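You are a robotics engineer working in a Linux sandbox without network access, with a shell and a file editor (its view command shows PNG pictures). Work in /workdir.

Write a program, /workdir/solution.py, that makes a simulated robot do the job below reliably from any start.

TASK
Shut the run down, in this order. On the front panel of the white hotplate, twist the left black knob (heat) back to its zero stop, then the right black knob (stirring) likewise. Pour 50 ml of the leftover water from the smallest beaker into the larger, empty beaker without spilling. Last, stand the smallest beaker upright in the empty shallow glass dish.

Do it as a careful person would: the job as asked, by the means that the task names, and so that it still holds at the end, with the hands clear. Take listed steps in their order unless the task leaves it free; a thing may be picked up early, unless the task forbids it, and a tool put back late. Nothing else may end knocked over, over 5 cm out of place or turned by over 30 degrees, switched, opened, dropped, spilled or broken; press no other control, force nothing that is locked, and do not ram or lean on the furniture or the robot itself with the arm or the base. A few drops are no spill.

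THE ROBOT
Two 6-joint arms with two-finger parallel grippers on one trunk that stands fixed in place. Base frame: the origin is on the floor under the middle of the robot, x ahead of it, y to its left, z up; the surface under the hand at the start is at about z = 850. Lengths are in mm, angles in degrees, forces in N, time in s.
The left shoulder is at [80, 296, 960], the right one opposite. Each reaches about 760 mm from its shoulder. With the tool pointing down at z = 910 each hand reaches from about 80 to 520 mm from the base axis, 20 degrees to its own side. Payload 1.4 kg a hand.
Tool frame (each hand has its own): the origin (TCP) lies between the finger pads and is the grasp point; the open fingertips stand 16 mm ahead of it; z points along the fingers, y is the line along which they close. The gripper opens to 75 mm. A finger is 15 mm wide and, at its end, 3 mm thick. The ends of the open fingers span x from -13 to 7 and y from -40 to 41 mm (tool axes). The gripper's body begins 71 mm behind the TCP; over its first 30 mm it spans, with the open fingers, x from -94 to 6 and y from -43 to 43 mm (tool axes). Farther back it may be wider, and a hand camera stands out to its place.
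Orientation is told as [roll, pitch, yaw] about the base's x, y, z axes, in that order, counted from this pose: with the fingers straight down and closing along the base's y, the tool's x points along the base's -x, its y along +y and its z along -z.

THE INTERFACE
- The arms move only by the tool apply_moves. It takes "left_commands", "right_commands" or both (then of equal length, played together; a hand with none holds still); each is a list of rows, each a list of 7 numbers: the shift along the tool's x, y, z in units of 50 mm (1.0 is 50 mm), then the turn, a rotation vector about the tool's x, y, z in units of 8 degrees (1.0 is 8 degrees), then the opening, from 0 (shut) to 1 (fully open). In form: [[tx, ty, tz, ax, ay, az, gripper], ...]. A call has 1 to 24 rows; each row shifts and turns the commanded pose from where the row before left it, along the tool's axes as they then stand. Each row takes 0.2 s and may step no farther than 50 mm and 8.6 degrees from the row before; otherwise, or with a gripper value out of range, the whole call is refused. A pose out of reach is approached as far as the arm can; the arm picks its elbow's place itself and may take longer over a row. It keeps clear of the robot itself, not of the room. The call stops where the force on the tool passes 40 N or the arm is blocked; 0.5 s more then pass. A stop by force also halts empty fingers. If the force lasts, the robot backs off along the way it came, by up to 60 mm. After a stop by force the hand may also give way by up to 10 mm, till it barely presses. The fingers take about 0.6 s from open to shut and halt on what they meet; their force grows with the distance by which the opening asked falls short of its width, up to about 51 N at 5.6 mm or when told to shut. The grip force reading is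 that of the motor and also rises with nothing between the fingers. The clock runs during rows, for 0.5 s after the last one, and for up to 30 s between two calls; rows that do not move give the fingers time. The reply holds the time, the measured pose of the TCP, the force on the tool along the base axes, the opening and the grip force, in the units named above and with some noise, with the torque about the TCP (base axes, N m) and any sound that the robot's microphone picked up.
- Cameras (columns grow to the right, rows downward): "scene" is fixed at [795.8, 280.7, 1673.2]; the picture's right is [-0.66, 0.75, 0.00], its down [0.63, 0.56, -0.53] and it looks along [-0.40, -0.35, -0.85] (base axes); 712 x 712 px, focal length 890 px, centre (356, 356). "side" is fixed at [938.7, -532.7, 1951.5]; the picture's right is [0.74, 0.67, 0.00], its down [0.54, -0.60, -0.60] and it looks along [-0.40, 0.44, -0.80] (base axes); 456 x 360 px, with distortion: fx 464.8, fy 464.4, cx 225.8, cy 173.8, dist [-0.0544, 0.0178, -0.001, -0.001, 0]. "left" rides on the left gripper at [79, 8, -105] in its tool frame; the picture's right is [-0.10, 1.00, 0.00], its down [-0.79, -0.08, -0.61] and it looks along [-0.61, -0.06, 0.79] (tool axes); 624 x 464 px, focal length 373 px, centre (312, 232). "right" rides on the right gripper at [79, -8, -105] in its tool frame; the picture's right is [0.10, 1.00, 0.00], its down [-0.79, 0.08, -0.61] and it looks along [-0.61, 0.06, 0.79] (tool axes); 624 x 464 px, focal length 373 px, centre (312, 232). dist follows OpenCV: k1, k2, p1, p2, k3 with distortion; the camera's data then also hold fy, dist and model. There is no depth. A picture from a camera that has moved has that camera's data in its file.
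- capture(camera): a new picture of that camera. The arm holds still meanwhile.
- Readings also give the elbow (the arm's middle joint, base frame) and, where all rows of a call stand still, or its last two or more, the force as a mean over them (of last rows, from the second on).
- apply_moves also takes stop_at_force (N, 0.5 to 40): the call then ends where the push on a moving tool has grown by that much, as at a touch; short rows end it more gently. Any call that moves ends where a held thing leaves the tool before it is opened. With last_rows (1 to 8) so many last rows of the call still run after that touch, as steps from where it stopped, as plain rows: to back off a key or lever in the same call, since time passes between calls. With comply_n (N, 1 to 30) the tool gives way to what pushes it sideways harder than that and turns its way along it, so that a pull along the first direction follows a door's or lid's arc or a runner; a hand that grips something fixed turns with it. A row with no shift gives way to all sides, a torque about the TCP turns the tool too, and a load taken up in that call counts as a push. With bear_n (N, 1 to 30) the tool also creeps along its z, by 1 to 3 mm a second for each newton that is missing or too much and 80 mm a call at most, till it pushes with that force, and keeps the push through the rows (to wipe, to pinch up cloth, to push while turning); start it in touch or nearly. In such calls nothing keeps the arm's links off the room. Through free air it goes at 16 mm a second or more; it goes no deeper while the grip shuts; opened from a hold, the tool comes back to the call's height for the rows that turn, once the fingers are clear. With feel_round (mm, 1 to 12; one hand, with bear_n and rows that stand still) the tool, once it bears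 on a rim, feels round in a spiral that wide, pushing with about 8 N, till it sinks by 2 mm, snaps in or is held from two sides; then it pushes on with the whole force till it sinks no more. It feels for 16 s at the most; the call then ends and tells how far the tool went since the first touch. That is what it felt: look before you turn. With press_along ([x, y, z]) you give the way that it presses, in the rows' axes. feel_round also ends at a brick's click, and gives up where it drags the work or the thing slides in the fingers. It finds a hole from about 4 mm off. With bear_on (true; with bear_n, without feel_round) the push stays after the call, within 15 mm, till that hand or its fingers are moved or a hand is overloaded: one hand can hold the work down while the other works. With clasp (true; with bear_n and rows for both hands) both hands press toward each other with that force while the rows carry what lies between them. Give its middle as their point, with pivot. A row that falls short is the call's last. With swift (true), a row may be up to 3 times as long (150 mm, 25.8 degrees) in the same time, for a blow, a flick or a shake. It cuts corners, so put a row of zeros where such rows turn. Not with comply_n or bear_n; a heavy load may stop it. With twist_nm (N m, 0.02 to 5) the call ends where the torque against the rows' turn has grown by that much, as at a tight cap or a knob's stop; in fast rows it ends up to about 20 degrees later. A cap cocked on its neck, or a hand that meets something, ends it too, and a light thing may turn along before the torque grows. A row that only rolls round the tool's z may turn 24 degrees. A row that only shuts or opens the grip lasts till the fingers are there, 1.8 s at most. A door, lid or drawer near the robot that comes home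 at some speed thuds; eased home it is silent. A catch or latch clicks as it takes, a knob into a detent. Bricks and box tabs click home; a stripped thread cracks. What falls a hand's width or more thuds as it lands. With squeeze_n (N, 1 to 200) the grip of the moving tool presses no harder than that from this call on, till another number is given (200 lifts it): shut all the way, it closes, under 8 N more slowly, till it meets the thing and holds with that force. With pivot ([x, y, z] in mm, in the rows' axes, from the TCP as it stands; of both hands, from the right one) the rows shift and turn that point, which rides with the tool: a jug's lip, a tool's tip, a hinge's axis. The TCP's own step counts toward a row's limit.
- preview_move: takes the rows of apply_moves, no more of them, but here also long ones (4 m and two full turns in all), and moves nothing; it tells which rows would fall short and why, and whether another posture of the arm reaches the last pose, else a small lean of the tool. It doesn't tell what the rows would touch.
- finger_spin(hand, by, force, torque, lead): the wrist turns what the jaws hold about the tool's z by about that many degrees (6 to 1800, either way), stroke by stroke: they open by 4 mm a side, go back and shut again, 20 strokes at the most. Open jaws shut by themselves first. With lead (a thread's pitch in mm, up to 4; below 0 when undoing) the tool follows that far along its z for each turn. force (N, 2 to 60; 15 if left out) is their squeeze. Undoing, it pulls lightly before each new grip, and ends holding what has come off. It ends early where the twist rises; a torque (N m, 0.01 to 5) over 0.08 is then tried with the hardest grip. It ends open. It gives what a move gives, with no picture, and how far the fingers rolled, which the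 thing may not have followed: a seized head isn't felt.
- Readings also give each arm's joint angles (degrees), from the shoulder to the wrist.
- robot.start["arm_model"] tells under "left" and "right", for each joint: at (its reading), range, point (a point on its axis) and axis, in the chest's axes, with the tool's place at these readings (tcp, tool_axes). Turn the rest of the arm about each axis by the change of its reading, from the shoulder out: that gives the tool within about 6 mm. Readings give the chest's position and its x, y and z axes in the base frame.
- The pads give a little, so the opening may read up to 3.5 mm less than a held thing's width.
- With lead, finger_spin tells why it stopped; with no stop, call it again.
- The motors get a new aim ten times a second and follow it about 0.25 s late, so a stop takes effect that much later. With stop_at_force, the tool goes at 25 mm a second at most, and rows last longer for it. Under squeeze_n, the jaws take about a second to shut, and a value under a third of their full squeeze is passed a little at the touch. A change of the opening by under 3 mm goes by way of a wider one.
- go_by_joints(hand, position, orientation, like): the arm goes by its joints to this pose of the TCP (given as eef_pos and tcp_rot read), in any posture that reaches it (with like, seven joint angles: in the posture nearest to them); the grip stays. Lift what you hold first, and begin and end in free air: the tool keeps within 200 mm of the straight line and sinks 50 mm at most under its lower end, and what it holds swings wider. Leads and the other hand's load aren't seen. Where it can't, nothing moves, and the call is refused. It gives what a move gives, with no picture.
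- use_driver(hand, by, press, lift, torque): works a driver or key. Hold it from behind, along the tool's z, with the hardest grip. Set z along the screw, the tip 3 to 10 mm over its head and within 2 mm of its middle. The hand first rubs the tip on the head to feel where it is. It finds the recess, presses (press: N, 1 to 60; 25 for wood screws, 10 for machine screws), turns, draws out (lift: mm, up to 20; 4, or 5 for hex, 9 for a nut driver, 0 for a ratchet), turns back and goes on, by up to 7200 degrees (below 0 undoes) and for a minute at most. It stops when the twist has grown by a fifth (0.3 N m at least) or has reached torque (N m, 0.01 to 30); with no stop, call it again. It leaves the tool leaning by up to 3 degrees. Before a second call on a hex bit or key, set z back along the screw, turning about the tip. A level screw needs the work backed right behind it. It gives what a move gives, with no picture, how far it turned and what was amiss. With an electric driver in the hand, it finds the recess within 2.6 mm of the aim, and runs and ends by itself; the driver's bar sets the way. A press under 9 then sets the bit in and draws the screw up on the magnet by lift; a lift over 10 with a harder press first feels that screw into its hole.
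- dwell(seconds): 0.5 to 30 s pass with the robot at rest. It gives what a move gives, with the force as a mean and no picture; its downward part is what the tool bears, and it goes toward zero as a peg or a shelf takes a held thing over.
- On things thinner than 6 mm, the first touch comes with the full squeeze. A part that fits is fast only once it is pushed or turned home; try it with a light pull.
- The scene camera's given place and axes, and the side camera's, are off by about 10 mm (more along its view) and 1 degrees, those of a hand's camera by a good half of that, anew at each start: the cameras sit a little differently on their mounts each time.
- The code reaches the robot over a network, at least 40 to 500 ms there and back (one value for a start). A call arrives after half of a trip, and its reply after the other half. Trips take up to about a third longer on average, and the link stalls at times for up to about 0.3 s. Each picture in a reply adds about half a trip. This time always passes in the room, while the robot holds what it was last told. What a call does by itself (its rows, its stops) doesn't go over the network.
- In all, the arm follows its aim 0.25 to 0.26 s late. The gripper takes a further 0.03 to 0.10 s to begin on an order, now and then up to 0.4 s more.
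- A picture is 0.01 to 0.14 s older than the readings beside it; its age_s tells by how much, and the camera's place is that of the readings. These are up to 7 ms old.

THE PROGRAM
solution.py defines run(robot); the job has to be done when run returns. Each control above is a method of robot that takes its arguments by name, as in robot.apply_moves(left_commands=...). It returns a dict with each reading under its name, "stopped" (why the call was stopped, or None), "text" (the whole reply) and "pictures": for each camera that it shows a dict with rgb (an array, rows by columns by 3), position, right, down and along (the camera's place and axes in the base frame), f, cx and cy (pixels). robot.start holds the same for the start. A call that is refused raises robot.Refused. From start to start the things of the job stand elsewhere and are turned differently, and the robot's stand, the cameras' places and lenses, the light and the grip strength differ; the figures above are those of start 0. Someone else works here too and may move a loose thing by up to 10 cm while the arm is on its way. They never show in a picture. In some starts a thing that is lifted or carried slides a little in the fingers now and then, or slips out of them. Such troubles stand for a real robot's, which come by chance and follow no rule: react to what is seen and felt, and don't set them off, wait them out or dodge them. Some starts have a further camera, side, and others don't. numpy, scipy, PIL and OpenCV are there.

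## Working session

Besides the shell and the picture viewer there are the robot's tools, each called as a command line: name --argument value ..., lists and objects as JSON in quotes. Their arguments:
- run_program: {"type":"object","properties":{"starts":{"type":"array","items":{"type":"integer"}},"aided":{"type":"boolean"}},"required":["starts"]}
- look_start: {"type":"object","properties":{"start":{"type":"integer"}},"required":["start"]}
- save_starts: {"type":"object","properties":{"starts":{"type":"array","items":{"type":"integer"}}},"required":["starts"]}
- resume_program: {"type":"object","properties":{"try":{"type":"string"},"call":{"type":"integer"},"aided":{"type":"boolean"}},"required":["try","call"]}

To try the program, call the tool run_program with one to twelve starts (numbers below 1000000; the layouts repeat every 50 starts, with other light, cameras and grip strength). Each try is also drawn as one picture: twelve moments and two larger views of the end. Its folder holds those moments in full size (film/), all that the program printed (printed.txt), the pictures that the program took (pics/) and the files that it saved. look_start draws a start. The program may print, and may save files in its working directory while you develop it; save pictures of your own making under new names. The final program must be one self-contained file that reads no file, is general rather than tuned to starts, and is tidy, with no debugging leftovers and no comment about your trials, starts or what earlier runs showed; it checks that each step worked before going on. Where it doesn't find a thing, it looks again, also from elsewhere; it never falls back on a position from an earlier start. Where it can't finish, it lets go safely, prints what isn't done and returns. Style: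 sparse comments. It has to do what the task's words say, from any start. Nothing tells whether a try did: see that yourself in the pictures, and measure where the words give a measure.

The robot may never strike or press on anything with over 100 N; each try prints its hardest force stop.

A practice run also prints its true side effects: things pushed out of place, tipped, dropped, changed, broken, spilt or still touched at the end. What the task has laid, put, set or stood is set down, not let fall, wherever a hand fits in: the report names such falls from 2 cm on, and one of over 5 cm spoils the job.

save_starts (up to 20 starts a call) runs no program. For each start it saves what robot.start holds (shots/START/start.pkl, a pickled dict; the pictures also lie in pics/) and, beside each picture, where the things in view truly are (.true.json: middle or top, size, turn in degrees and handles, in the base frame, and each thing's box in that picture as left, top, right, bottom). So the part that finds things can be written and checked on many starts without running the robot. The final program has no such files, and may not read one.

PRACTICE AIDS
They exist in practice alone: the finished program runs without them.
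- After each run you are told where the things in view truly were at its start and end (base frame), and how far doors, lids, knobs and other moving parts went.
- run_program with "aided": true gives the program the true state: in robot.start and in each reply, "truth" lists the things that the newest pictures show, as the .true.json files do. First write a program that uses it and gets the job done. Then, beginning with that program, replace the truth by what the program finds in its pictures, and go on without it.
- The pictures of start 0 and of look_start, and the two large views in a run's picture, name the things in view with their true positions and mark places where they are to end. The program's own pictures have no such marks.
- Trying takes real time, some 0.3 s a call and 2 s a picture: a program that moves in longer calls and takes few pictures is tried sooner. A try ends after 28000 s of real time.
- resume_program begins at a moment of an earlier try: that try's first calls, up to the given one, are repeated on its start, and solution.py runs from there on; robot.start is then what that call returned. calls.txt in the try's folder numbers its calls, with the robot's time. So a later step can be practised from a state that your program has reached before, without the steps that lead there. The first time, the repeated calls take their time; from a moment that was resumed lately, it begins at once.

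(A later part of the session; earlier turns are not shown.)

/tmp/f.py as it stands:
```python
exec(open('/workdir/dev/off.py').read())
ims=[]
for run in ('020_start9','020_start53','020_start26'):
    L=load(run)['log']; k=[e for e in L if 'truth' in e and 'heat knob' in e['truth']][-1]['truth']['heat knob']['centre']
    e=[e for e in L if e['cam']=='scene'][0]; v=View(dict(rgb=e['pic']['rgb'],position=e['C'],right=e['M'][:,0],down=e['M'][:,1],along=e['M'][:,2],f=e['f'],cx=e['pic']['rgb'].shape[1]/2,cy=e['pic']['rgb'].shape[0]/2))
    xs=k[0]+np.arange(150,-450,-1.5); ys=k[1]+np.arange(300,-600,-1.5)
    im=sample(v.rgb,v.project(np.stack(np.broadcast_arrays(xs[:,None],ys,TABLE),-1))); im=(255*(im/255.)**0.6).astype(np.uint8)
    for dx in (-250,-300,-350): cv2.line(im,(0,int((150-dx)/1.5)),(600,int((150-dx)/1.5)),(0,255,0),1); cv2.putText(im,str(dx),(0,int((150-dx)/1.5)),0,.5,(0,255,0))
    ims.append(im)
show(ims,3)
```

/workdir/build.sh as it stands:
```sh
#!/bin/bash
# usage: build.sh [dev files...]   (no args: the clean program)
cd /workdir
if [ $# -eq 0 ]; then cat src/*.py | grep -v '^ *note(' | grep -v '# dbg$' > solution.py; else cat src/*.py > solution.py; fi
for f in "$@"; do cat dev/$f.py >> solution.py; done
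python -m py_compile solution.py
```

run_program --starts '[262,263,264,265,266,267,269,271,272,273,274,275]'

```text
start 262: the program ran to its end; ended at 251 s after 162 calls; force stops 0; side effects: none; picture: runs/029_start262/film.png
truly, at the start (base frame, mm): heat knob middle [664.0, 238.0, 922.0], turned to 90.0 degrees (shut 0.0, open 280.0); stirring speed knob middle [664.0, 192.0, 922.0], turned to 90.0 degrees (shut 0.0, open 280.0); small beaker middle [590.0, 171.0, 886.0], turned 39.0 degrees; medium beaker middle [481.0, -78.0, 898.0], turned -64.0 degrees; petri dish middle [418.0, 180.0, 857.0], turned -175.0 degrees; purge tube connector middle [732.0, 215.0, 1019.0], turned -90.0 degrees; hotplate stirrer middle [758.0, 215.0, 1051.0], turned -90.0 degrees; purge tube middle [765.0, 262.0, 1036.0]; paper strip middle [798.0, -268.0, 850.0], its own corners [[768.0, 4.0, 850.0], [769.0, -540.0, 850.0], [827.0, -540.0, 850.0], [826.0, 4.0, 850.0]], 100% lying open; cell stand middle [800.0, 218.0, 953.0], turned -90.0 degrees; glass cell middle [811.0, 208.0, 988.0], turned -90.0 degrees; vent tube middle [802.0, 298.0, 1028.0]; red lead middle [695.0, -612.0, 852.0]; cell cap middle [798.0, 215.0, 1024.0], turned -90.0 degrees
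truly, at the end (base frame, mm): heat knob middle [664.0, 238.0, 922.0], turned to 0.0 degrees (shut 0.0, open 280.0); stirring speed knob middle [664.0, 192.0, 922.0], turned to -0.0 degrees (shut 0.0, open 280.0); small beaker middle [413.0, 182.0, 890.0], turned -6.0 degrees; medium beaker middle [481.0, -78.0, 898.0], turned -64.0 degrees; petri dish middle [419.0, 179.0, 857.0], turned -175.0 degrees; red crocodile clip middle [621.0, -421.0, 855.0], turned 0.0 degrees; purge tube connector middle [731.0, 215.0, 1019.0], turned -90.0 degrees
truly, parts that move: heat knob turns from 0 (shut) to 280 (open) degrees: 90 at the start, -0 to 90 on the way, 0 at the end; stirring speed knob turns from 0 (shut) to 280 (open) degrees: 90 at the start, -0 to 90 on the way, -0 at the end; boss head clamp slides from -40 (shut) to 60 (open) mm: -20 at the start, -20 to -20 on the way, -20 at the end; clamp thumb screw turns from 0 (shut) to 180 (open) degrees: 0 at the start, 0 to 0 on the way, 0 at the end
Done, with about 50 ml poured.

start 263: the program ran to its end; ended at 248 s after 146 calls; force stops 0; side effects: none; picture: runs/029_start263/film.png
truly, at the start (base frame, mm): heat knob middle [664.0, 138.0, 922.0], turned to 90.0 degrees (shut 0.0, open 280.0); stirring speed knob middle [664.0, 92.0, 922.0], turned to 90.0 degrees (shut 0.0, open 280.0); small beaker middle [556.0, -86.0, 886.0], turned -24.0 degrees; medium beaker middle [599.0, -244.0, 898.0], turned 159.0 degrees; petri dish middle [398.0, 67.0, 857.0], turned 117.0 degrees; red crocodile clip middle [621.0, -521.0, 855.0], turned 0.0 degrees; purge tube connector middle [732.0, 115.0, 1019.0], turned -90.0 degrees; hotplate stirrer middle [758.0, 115.0, 1051.0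], turned -90.0 degrees; paper strip middle [798.0, -368.0, 850.0], its own corners [[768.0, -96.0, 850.0], [769.0, -640.0, 850.0], [827.0, -640.0, 850.0], [826.0, -96.0, 850.0]], 100% lying open; purge tube middle [765.0, 162.0, 1036.0]; cell stand middle [800.0, 118.0, 953.0], turned -90.0 degrees; glass cell middle [811.0, 108.0, 988.0], turned -90.0 degrees; vent tube middle [802.0, 198.0, 1028.0]; cell cap middle [798.0, 115.0, 1024.0], turned -90.0 degrees
truly, at the end (base frame, mm): heat knob middle [664.0, 138.0, 922.0], turned to 0.0 degrees (shut 0.0, open 280.0); stirring speed knob middle [664.0, 92.0, 922.0], turned to -0.0 degrees (shut 0.0, open 280.0); small beaker middle [397.0, 64.0, 890.0], turned 0.0 degrees; medium beaker middle [599.0, -244.0, 898.0], turned 159.0 degrees; petri dish middle [398.0, 67.0, 857.0], turned 117.0 degrees; purge tube connector middle [732.0, 115.0, 1019.0], turned -90.0 degrees; red crocodile clip middle [621.0, -521.0, 855.0], turned 0.0 degrees
truly, parts that move: heat knob turns from 0 (shut) to 280 (open) degrees: 90 at the start, -0 to 90 on the way, 0 at the end; stirring speed knob turns from 0 (shut) to 280 (open) degrees: 90 at the start, -0 to 90 on the way, -0 at the end; boss head clamp slides from -40 (shut) to 60 (open) mm: -20 at the start, -20 to -20 on the way, -20 at the end; clamp thumb screw turns from 0 (shut) to 180 (open) degrees: 0 at the start, 0 to 0 on the way, 0 at the end
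Done, with about 50 ml poured.

start 264: the program ran to its end; ended at 286 s after 190 calls; force stops 0; side effects: none; picture: runs/029_start264/film.png
truly, at the start (base frame, mm): heat knob middle [714.0, 138.0, 922.0], turned to 90.0 degrees (shut 0.0, open 280.0); stirring speed knob middle [714.0, 92.0, 922.0], turned to 90.0 degrees (shut 0.0, open 280.0); small beaker middle [520.0, -74.0, 886.0], turned -70.0 degrees; medium beaker middle [621.0, -208.0, 898.0], turned 72.0 degrees; petri dish middle [514.0, 144.0, 857.0], turned -162.0 degrees
truly, at the end (base frame, mm): heat knob middle [714.0, 138.0, 922.0], turned to 0.0 degrees (shut 0.0, open 280.0); stirring speed knob middle [714.0, 92.0, 922.0], turned to -0.0 degrees (shut 0.0, open 280.0); small beaker middle [513.0, 137.0, 890.0], turned -52.0 degrees; medium beaker middle [621.0, -208.0, 898.0], turned 72.0 degrees; petri dish middle [514.0, 144.0, 857.0], turned -162.0 degrees
truly, parts that move: heat knob turns from 0 (shut) to 280 (open) degrees: 90 at the start, -0 to 90 on the way, 0 at the end; stirring speed knob turns from 0 (shut) to 280 (open) degrees: 90 at the start, -0 to 90 on the way, -0 at the end; boss head clamp slides from -40 (shut) to 60 (open) mm: -20 at the start, -20 to -20 on the way, -20 at the end; clamp thumb screw turns from 0 (shut) to 180 (open) degrees: 0 at the start, 0 to 0 on the way, 0 at the end
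Done, with about 50 ml poured.

start 265: the program ran to its end; ended at 220 s after 143 calls; force stops 0; side effects: none; picture: runs/029_start265/film.png
truly, at the start (base frame, mm): heat knob middle [714.0, 238.0, 922.0], turned to 90.0 degrees (shut 0.0, open 280.0); stirring speed knob middle [714.0, 192.0, 922.0], turned to 90.0 degrees (shut 0.0, open 280.0); small beaker middle [579.0, 17.0, 886.0], turned -78.0 degrees; medium beaker middle [513.0, -96.0, 898.0], turned -96.0 degrees; petri dish middle [463.0, 194.0, 857.0], turned 32.0 degrees; red crocodile clip middle [671.0, -421.0, 855.0], turned 0.0 degrees; purge tube connector middle [782.0, 215.0, 1019.0], turned -90.0 degrees; hotplate stirrer middle [808.0, 215.0, 1051.0], turned -90.0 degrees; purge tube middle [815.0, 262.0, 1036.0]
truly, at the end (base frame, mm): heat knob middle [714.0, 238.0, 922.0], turned to 0.0 degrees (shut 0.0, open 280.0); stirring speed knob middle [714.0, 192.0, 922.0], turned to 1.5 degrees (shut 0.0, open 280.0); small beaker middle [461.0, 196.0, 890.0], turned -64.0 degrees; medium beaker middle [513.0, -96.0, 898.0], turned -96.0 degrees; petri dish middle [463.0, 194.0, 857.0], turned 32.0 degrees; red crocodile clip middle [671.0, -421.0, 855.0], turned 0.0 degrees
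truly, parts that move: heat knob turns from 0 (shut) to 280 (open) degrees: 90 at the start, -0 to 90 on the way, 0 at the end; stirring speed knob turns from 0 (shut) to 280 (open) degrees: 90 at the start, -0 to 90 on the way, 1.5 at the end; boss head clamp slides from -40 (shut) to 60 (open) mm: -20 at the start, -20 to -20 on the way, -20 at the end; clamp thumb screw turns from 0 (shut) to 180 (open) degrees: 0 at the start, 0 to 0 on the way, 0 at the end
Done, with about 49 ml poured.

start 266: the program ran to its end; ended at 282 s after 159 calls; force stops 0; side effects: none; picture: runs/029_start266/film.png
truly, at the start (base frame, mm): heat knob middle [664.0, 138.0, 922.0], turned to 90.0 degrees (shut 0.0, open 280.0); stirring speed knob middle [664.0, 92.0, 922.0], turned to 90.0 degrees (shut 0.0, open 280.0); small beaker middle [543.0, -57.0, 886.0], turned 89.0 degrees; medium beaker middle [471.0, -155.0, 898.0], turned 32.0 degrees; petri dish middle [548.0, 53.0, 857.0], turned -104.0 degrees; red crocodile clip middle [621.0, -521.0, 855.0], turned 0.0 degrees; purge tube connector middle [732.0, 115.0, 1019.0], turned -90.0 degrees; hotplate stirrer middle [758.0, 115.0, 1051.0], turned -90.0 degrees; paper strip middle [798.0, -368.0, 850.0], its own corners [[768.0, -96.0, 850.0], [769.0, -640.0, 850.0], [827.0, -640.0, 850.0], [826.0, -96.0, 850.0]], 100% lying open; purge tube middle [765.0, 162.0, 1036.0]; cell stand middle [800.0, 118.0, 953.0], turned -90.0 degrees; glass cell middle [811.0, 108.0, 988.0], turned -90.0 degrees; vent tube middle [802.0, 198.0, 1028.0]; cell cap middle [798.0, 115.0, 1024.0], turned -90.0 degrees
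truly, at the end (base frame, mm): heat knob middle [664.0, 138.0, 922.0], turned to 0.2 degrees (shut 0.0, open 280.0); stirring speed knob middle [664.0, 92.0, 922.0], turned to 0.1 degrees (shut 0.0, open 280.0); small beaker middle [548.0, 54.0, 890.0], turned 148.0 degrees; medium beaker middle [471.0, -155.0, 898.0], turned 32.0 degrees; petri dish middle [548.0, 53.0, 857.0], turned -104.0 degrees; purge tube connector middle [732.0, 115.0, 1019.0], turned -90.0 degrees; red crocodile clip middle [621.0, -521.0, 855.0], turned 0.0 degrees
truly, parts that move: heat knob turns from 0 (shut) to 280 (open) degrees: 90 at the start, -0 to 90 on the way, 0.2 at the end; stirring speed knob turns from 0 (shut) to 280 (open) degrees: 90 at the start, -0 to 90 on the way, 0.1 at the end; boss head clamp slides from -40 (shut) to 60 (open) mm: -20 at the start, -20 to -20 on the way, -20 at the end; clamp thumb screw turns from 0 (shut) to 180 (open) degrees: 0 at the start, 0 to 0 on the way, 0 at the end
Done, with about 50 ml poured.

start 267: the program ran to its end; ended at 267 s after 138 calls; force stops 0; side effects: none; picture: runs/029_start267/film.png
truly, at the start (base frame, mm): heat knob middle [614.0, 188.0, 922.0], turned to 90.0 degrees (shut 0.0, open 280.0); stirring speed knob middle [614.0, 142.0, 922.0], turned to 90.0 degrees (shut 0.0, open 280.0); small beaker middle [522.0, -1.0, 886.0], turned 90.0 degrees; medium beaker middle [484.0, -94.0, 898.0], turned -58.0 degrees; petri dish middle [418.0, 83.0, 857.0], turned -146.0 degrees; red crocodile clip middle [571.0, -471.0, 855.0], turned 0.0 degrees; purge tube connector middle [682.0, 165.0, 1019.0], turned -90.0 degrees; hotplate stirrer middle [708.0, 165.0, 1051.0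], turned -90.0 degrees; paper strip middle [748.0, -318.0, 850.0], its own corners [[718.0, -46.0, 850.0], [719.0, -590.0, 850.0], [777.0, -590.0, 850.0], [776.0, -46.0, 850.0]], 100% lying open; purge tube middle [715.0, 212.0, 1036.0]; cell stand middle [750.0, 168.0, 953.0], turned -90.0 degrees; vent tube connector middle [748.0, 202.0, 1004.0], turned -90.0 degrees; vent tube middle [752.0, 248.0, 1028.0]; glass cell middle [761.0, 158.0, 988.0], turned -90.0 degrees; cell cap middle [748.0, 165.0, 1024.0], turned -90.0 degrees; rinse beaker middle [802.0, 300.0, 895.0], turned -108.0 degrees
truly, at the end (base frame, mm): heat knob middle [614.0, 188.0, 922.0], turned to 0.0 degrees (shut 0.0, open 280.0); stirring speed knob middle [614.0, 142.0, 922.0], turned to -0.0 degrees (shut 0.0, open 280.0); small beaker middle [416.0, 88.0, 890.0], turned 143.0 degrees; medium beaker middle [484.0, -94.0, 898.0], turned -58.0 degrees; petri dish middle [418.0, 83.0, 857.0], turned -147.0 degrees; red crocodile clip middle [571.0, -471.0, 855.0], turned 0.0 degrees; purge tube connector middle [682.0, 165.0, 1019.0], turned -90.0 degrees; purge tube middle [715.0, 212.0, 1036.0]; vent tube connector middle [748.0, 202.0, 1004.0], turned -90.0 degrees; cell cap middle [748.0, 165.0, 1024.0], turned -90.0 degrees; hotplate stirrer middle [708.0, 165.0, 1051.0], turned -90.0 degrees; vent tube middle [752.0, 248.0, 1028.0]; glass cell middle [761.0, 158.0, 988.0], turned -90.0 degrees
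truly, parts that move: heat knob turns from 0 (shut) to 280 (open) degrees: 90 at the start, -0 to 90 on the way, 0 at the end; stirring speed knob turns from 0 (shut) to 280 (open) degrees: 90 at the start, -0 to 90 on the way, -0 at the end; boss head clamp slides from -40 (shut) to 60 (open) mm: -20 at the start, -20 to -20 on the way, -20 at the end; clamp thumb screw turns from 0 (shut) to 180 (open) degrees: 0 at the start, 0 to 0 on the way, 0 at the end
Done, with about 47 ml poured.

start 269: the program ran to its end; ended at 277 s after 165 calls; force stops 0; side effects: none; picture: runs/029_start269/film.png
truly, at the start (base frame, mm): heat knob middle [664.0, 188.0, 922.0], turned to 90.0 degrees (shut 0.0, open 280.0); stirring speed knob middle [664.0, 142.0, 922.0], turned to 90.0 degrees (shut 0.0, open 280.0); small beaker middle [590.0, 119.0, 886.0], turned -156.0 degrees; medium beaker middle [574.0, -264.0, 898.0], turned -111.0 degrees; petri dish middle [392.0, 201.0, 857.0], turned 158.0 degrees; red crocodile clip middle [621.0, -471.0, 855.0], turned 0.0 degrees; purge tube connector middle [732.0, 165.0, 1019.0], turned -90.0 degrees; hotplate stirrer middle [758.0, 165.0, 1051.0], turned -90.0 degrees; paper strip middle [798.0, -318.0, 850.0], its own corners [[768.0, -46.0, 850.0], [769.0, -590.0, 850.0], [827.0, -590.0, 850.0], [826.0, -46.0, 850.0]], 100% lying open; purge tube middle [765.0, 212.0, 1036.0]; cell stand middle [800.0, 168.0, 953.0], turned -90.0 degrees; vent tube middle [802.0, 248.0, 1028.0]; glass cell middle [811.0, 158.0, 988.0], turned -90.0 degrees; cell cap middle [798.0, 165.0, 1024.0], turned -90.0 degrees
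truly, at the end (base frame, mm): heat knob middle [664.0, 188.0, 922.0], turned to 0.0 degrees (shut 0.0, open 280.0); stirring speed knob middle [664.0, 142.0, 922.0], turned to -0.0 degrees (shut 0.0, open 280.0); small beaker middle [393.0, 203.0, 890.0], turned -93.0 degrees; medium beaker middle [574.0, -264.0, 898.0], turned -111.0 degrees; petri dish middle [394.0, 204.0, 857.0], turned 158.0 degrees; red crocodile clip middle [621.0, -471.0, 855.0], turned 0.0 degrees; purge tube connector middle [731.0, 165.0, 1019.0], turned -90.0 degrees; purge tube middle [765.0, 212.0, 1036.0]
truly, parts that move: heat knob turns from 0 (shut) to 280 (open) degrees: 90 at the start, -0 to 90 on the way, 0 at the end; stirring speed knob turns from 0 (shut) to 280 (open) degrees: 90 at the start, -0 to 90 on the way, -0 at the end; boss head clamp slides from -40 (shut) to 60 (open) mm: -20 at the start, -20 to -20 on the way, -20 at the end; clamp thumb screw turns from 0 (shut) to 180 (open) degrees: 0 at the start, 0 to 0 on the way, 0 at the end
Done, with about 51 ml poured.

start 271: the program ran to its end; ended at 257 s after 166 calls; force stops 0; side effects: none; picture: runs/029_start271/film.png
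truly, at the start (base frame, mm): heat knob middle [664.0, 138.0, 922.0], turned to 90.0 degrees (shut 0.0, open 280.0); stirring speed knob middle [664.0, 92.0, 922.0], turned to 90.0 degrees (shut 0.0, open 280.0); small beaker middle [511.0, -22.0, 886.0], turned -14.0 degrees; medium beaker middle [556.0, -265.0, 898.0], turned -138.0 degrees; petri dish middle [382.0, -46.0, 857.0], turned 168.0 degrees; purge tube connector middle [732.0, 115.0, 1019.0], turned -90.0 degrees; hotplate stirrer middle [758.0, 115.0, 1051.0], turned -90.0 degrees; paper strip middle [798.0, -368.0, 850.0], its own corners [[768.0, -96.0, 850.0], [769.0, -640.0, 850.0], [827.0, -640.0, 850.0], [826.0, -96.0, 850.0]], 100% lying open; purge tube middle [765.0, 162.0, 1036.0]; cell stand middle [800.0, 118.0, 953.0], turned -90.0 degrees; glass cell middle [811.0, 108.0, 988.0], turned -90.0 degrees; vent tube middle [802.0, 198.0, 1028.0]; cell cap middle [798.0, 115.0, 1024.0], turned -90.0 degrees
truly, at the end (base frame, mm): heat knob middle [664.0, 138.0, 922.0], turned to 0.0 degrees (shut 0.0, open 280.0); stirring speed knob middle [664.0, 92.0, 922.0], turned to -0.0 degrees (shut 0.0, open 280.0); small beaker middle [381.0, -44.0, 890.0], turned -41.0 degrees; medium beaker middle [556.0, -265.0, 898.0], turned -138.0 degrees; petri dish middle [382.0, -46.0, 857.0], turned 168.0 degrees; purge tube connector middle [732.0, 115.0, 1019.0], turned -90.0 degrees; purge tube middle [765.0, 162.0, 1036.0]
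truly, parts that move: heat knob turns from 0 (shut) to 280 (open) degrees: 90 at the start, -0 to 90 on the way, 0 at the end; stirring speed knob turns from 0 (shut) to 280 (open) degrees: 90 at the start, -0 to 90 on the way, -0 at the end; boss head clamp slides from -40 (shut) to 60 (open) mm: -20 at the start, -20 to -20 on the way, -20 at the end; clamp thumb screw turns from 0 (shut) to 180 (open) degrees: 0 at the start, 0 to 0 on the way, 0 at the end
Done, with about 49 ml poured.

start 272: the program ran to its end; ended at 245 s after 138 calls; force stops 0; side effects: none; picture: runs/029_start272/film.png
truly, at the start (base frame, mm): heat knob middle [664.0, 188.0, 922.0], turned to 90.0 degrees (shut 0.0, open 280.0); stirring speed knob middle [664.0, 142.0, 922.0], turned to 90.0 degrees (shut 0.0, open 280.0); small beaker middle [579.0, -85.0, 886.0], turned 42.0 degrees; medium beaker middle [524.0, -194.0, 898.0], turned 71.0 degrees; petri dish middle [411.0, -31.0, 857.0], turned 1.0 degrees; purge tube connector middle [732.0, 165.0, 1019.0], turned -90.0 degrees; hotplate stirrer middle [758.0, 165.0, 1051.0], turned -90.0 degrees; paper strip middle [798.0, -318.0, 850.0], its own corners [[768.0, -46.0, 850.0], [769.0, -590.0, 850.0], [827.0, -590.0, 850.0], [826.0, -46.0, 850.0]], 100% lying open; purge tube middle [765.0, 212.0, 1036.0]; cell stand middle [800.0, 168.0, 953.0], turned -90.0 degrees; vent tube middle [802.0, 248.0, 1028.0]; glass cell middle [811.0, 158.0, 988.0], turned -90.0 degrees; cell cap middle [798.0, 165.0, 1024.0], turned -90.0 degrees
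truly, at the end (base frame, mm): heat knob middle [664.0, 188.0, 922.0], turned to 0.0 degrees (shut 0.0, open 280.0); stirring speed knob middle [664.0, 142.0, 922.0], turned to -0.0 degrees (shut 0.0, open 280.0); small beaker middle [406.0, -33.0, 890.0], turned 116.0 degrees; medium beaker middle [524.0, -194.0, 898.0], turned 71.0 degrees; petri dish middle [411.0, -31.0, 857.0], turned 1.0 degrees; purge tube connector middle [732.0, 165.0, 1019.0], turned -90.0 degrees; purge tube middle [765.0, 212.0, 1036.0]
truly, parts that move: heat knob turns from 0 (shut) to 280 (open) degrees: 90 at the start, -0 to 90 on the way, 0 at the end; stirring speed knob turns from 0 (shut) to 280 (open) degrees: 90 at the start, -0 to 90 on the way, -0 at the end; boss head clamp slides from -40 (shut) to 60 (open) mm: -20 at the start, -20 to -20 on the way, -20 at the end; clamp thumb screw turns from 0 (shut) to 180 (open) degrees: 0 at the start, 0 to 0 on the way, 0 at the end
Done, with about 49 ml poured.

start 273: the program ran to its end; ended at 235 s after 148 calls; force stops 0; side effects: none; picture: runs/029_start273/film.png
truly, at the start (base frame, mm): heat knob middle [664.0, 138.0, 922.0], turned to 90.0 degrees (shut 0.0, open 280.0); stirring speed knob middle [664.0, 92.0, 922.0], turned to 90.0 degrees (shut 0.0, open 280.0); small beaker middle [488.0, -153.0, 886.0], turned 110.0 degrees; medium beaker middle [536.0, -287.0, 898.0], turned -67.0 degrees; petri dish middle [427.0, 33.0, 857.0], turned -119.0 degrees; red crocodile clip middle [621.0, -521.0, 855.0], turned 0.0 degrees; purge tube connector middle [732.0, 115.0, 1019.0], turned -90.0 degrees; hotplate stirrer middle [758.0, 115.0, 1051.0], turned -90.0 degrees; paper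 strip middle [798.0, -368.0, 850.0], its own corners [[768.0, -96.0, 850.0], [769.0, -640.0, 850.0], [827.0, -640.0, 850.0], [826.0, -96.0, 850.0]], 100% lying open; purge tube middle [765.0, 162.0, 1036.0]; cell stand middle [800.0, 118.0, 953.0], turned -90.0 degrees; glass cell middle [811.0, 108.0, 988.0], turned -90.0 degrees; vent tube middle [802.0, 198.0, 1028.0]; cell cap middle [798.0, 115.0, 1024.0], turned -90.0 degrees
truly, at the end (base frame, mm): heat knob middle [664.0, 138.0, 922.0], turned to 0.0 degrees (shut 0.0, open 280.0); stirring speed knob middle [664.0, 92.0, 922.0], turned to 0.1 degrees (shut 0.0, open 280.0); small beaker middle [424.0, 31.0, 890.0], turned 134.0 degrees; medium beaker middle [536.0, -287.0, 898.0], turned -67.0 degrees; petri dish middle [427.0, 33.0, 857.0], turned -118.0 degrees; red crocodile clip middle [621.0, -521.0, 855.0], turned 0.0 degrees; purge tube connector middle [732.0, 115.0, 1019.0], turned -90.0 degrees
truly, parts that move: heat knob turns from 0 (shut) to 280 (open) degrees: 90 at the start, -0 to 90 on the way, 0 at the end; stirring speed knob turns from 0 (shut) to 280 (open) degrees: 90 at the start, -0 to 90 on the way, 0.1 at the end; boss head clamp slides from -40 (shut) to 60 (open) mm: -20 at the start, -20 to -20 on the way, -20 at the end; clamp thumb screw turns from 0 (shut) to 180 (open) degrees: 0 at the start, 0 to 0 on the way, 0 at the end
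Done, with about 50 ml poured.

start 274: the program ran to its end; ended at 272 s after 170 calls; force stops 0; side effects: none; picture: runs/029_start274/film.png
truly, at the start (base frame, mm): heat knob middle [714.0, 188.0, 922.0], turned to 90.0 degrees (shut 0.0, open 280.0); stirring speed knob middle [714.0, 142.0, 922.0], turned to 90.0 degrees (shut 0.0, open 280.0); small beaker middle [594.0, -46.0, 886.0], turned -63.0 degrees; medium beaker middle [584.0, -215.0, 898.0], turned 34.0 degrees; petri dish middle [579.0, 93.0, 857.0], turned -121.0 degrees; red crocodile clip middle [671.0, -471.0, 855.0], turned 0.0 degrees; purge tube connector middle [782.0, 165.0, 1019.0], turned -90.0 degrees; hotplate stirrer middle [808.0, 165.0, 1051.0], turned -90.0 degrees
truly, at the end (base frame, mm): heat knob middle [714.0, 188.0, 922.0], turned to 0.1 degrees (shut 0.0, open 280.0); stirring speed knob middle [714.0, 142.0, 922.0], turned to 0.1 degrees (shut 0.0, open 280.0); small beaker middle [583.0, 92.0, 890.0], turned -51.0 degrees; medium beaker middle [584.0, -215.0, 898.0], turned 34.0 degrees; petri dish middle [579.0, 93.0, 857.0], turned -121.0 degrees; red crocodile clip middle [671.0, -471.0, 855.0], turned 0.0 degrees
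truly, parts that move: heat knob turns from 0 (shut) to 280 (open) degrees: 90 at the start, -0 to 90 on the way, 0.1 at the end; stirring speed knob turns from 0 (shut) to 280 (open) degrees: 90 at the start, -0 to 90.1 on the way, 0.1 at the end; boss head clamp slides from -40 (shut) to 60 (open) mm: -20 at the start, -20 to -20 on the way, -20 at the end; clamp thumb screw turns from 0 (shut) to 180 (open) degrees: 0 at the start, 0 to 0 on the way, 0 at the end
Done, with about 49 ml poured.

start 275: the program ran to its end; ended at 218 s after 136 calls; force stops 0; side effects: none; picture: runs/029_start275/film.png
truly, at the start (base frame, mm): heat knob middle [614.0, 188.0, 922.0], turned to 90.0 degrees (shut 0.0, open 280.0); stirring speed knob middle [614.0, 142.0, 922.0], turned to 90.0 degrees (shut 0.0, open 280.0); small beaker middle [469.0, -56.0, 886.0], turned -161.0 degrees; medium beaker middle [431.0, -196.0, 898.0], turned -150.0 degrees; petri dish middle [368.0, 91.0, 857.0], turned 159.0 degrees; red crocodile clip middle [571.0, -471.0, 855.0], turned 0.0 degrees; purge tube connector middle [682.0, 165.0, 1019.0], turned -90.0 degrees; hotplate stirrer middle [708.0, 165.0, 1051.0], turned -90.0 degrees; paper strip middle [748.0, -318.0, 850.0], its own corners [[718.0, -46.0, 850.0], [719.0, -590.0, 850.0], [777.0, -590.0, 850.0], [776.0, -46.0, 850.0]], 100% lying open; purge tube middle [715.0, 212.0, 1036.0]; cell stand middle [750.0, 168.0, 953.0], turned -90.0 degrees; vent tube connector middle [748.0, 202.0, 1004.0], turned -90.0 degrees; vent tube middle [752.0, 248.0, 1028.0]; glass cell middle [761.0, 158.0, 988.0], turned -90.0 degrees; cell cap middle [748.0, 165.0, 1024.0], turned -90.0 degrees; rinse beaker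 middle [802.0, 300.0, 895.0], turned -108.0 degrees
truly, at the end (base frame, mm): heat knob middle [614.0, 188.0, 922.0], turned to 0.0 degrees (shut 0.0, open 280.0); stirring speed knob middle [614.0, 142.0, 922.0], turned to -0.0 degrees (shut 0.0, open 280.0); small beaker middle [367.0, 87.0, 890.0], turned -116.0 degrees; medium beaker middle [431.0, -196.0, 898.0], turned -150.0 degrees; petri dish middle [368.0, 91.0, 857.0], turned 159.0 degrees; red crocodile clip middle [571.0, -471.0, 855.0], turned 0.0 degrees; purge tube connector middle [682.0, 165.0, 1019.0], turned -90.0 degrees; purge tube middle [715.0, 212.0, 1036.0]
truly, parts that move: heat knob turns from 0 (shut) to 280 (open) degrees: 90 at the start, -0 to 90 on the way, 0 at the end; stirring speed knob turns from 0 (shut) to 280 (open) degrees: 90 at the start, -0 to 90 on the way, -0 at the end; boss head clamp slides from -40 (shut) to 60 (open) mm: -20 at the start, -20 to -20 on the way, -20 at the end; clamp thumb screw turns from 0 (shut) to 180 (open) degrees: 0 at the start, 0 to 0 on the way, 0 at the end
Done, with about 51 ml poured.
```

```bash
cd /workdir && cp solution.py good_v1.py && mkdir -p keep && cp -r src keep/src_v1 && ./build.sh hooks
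```

```text
(no output)
```

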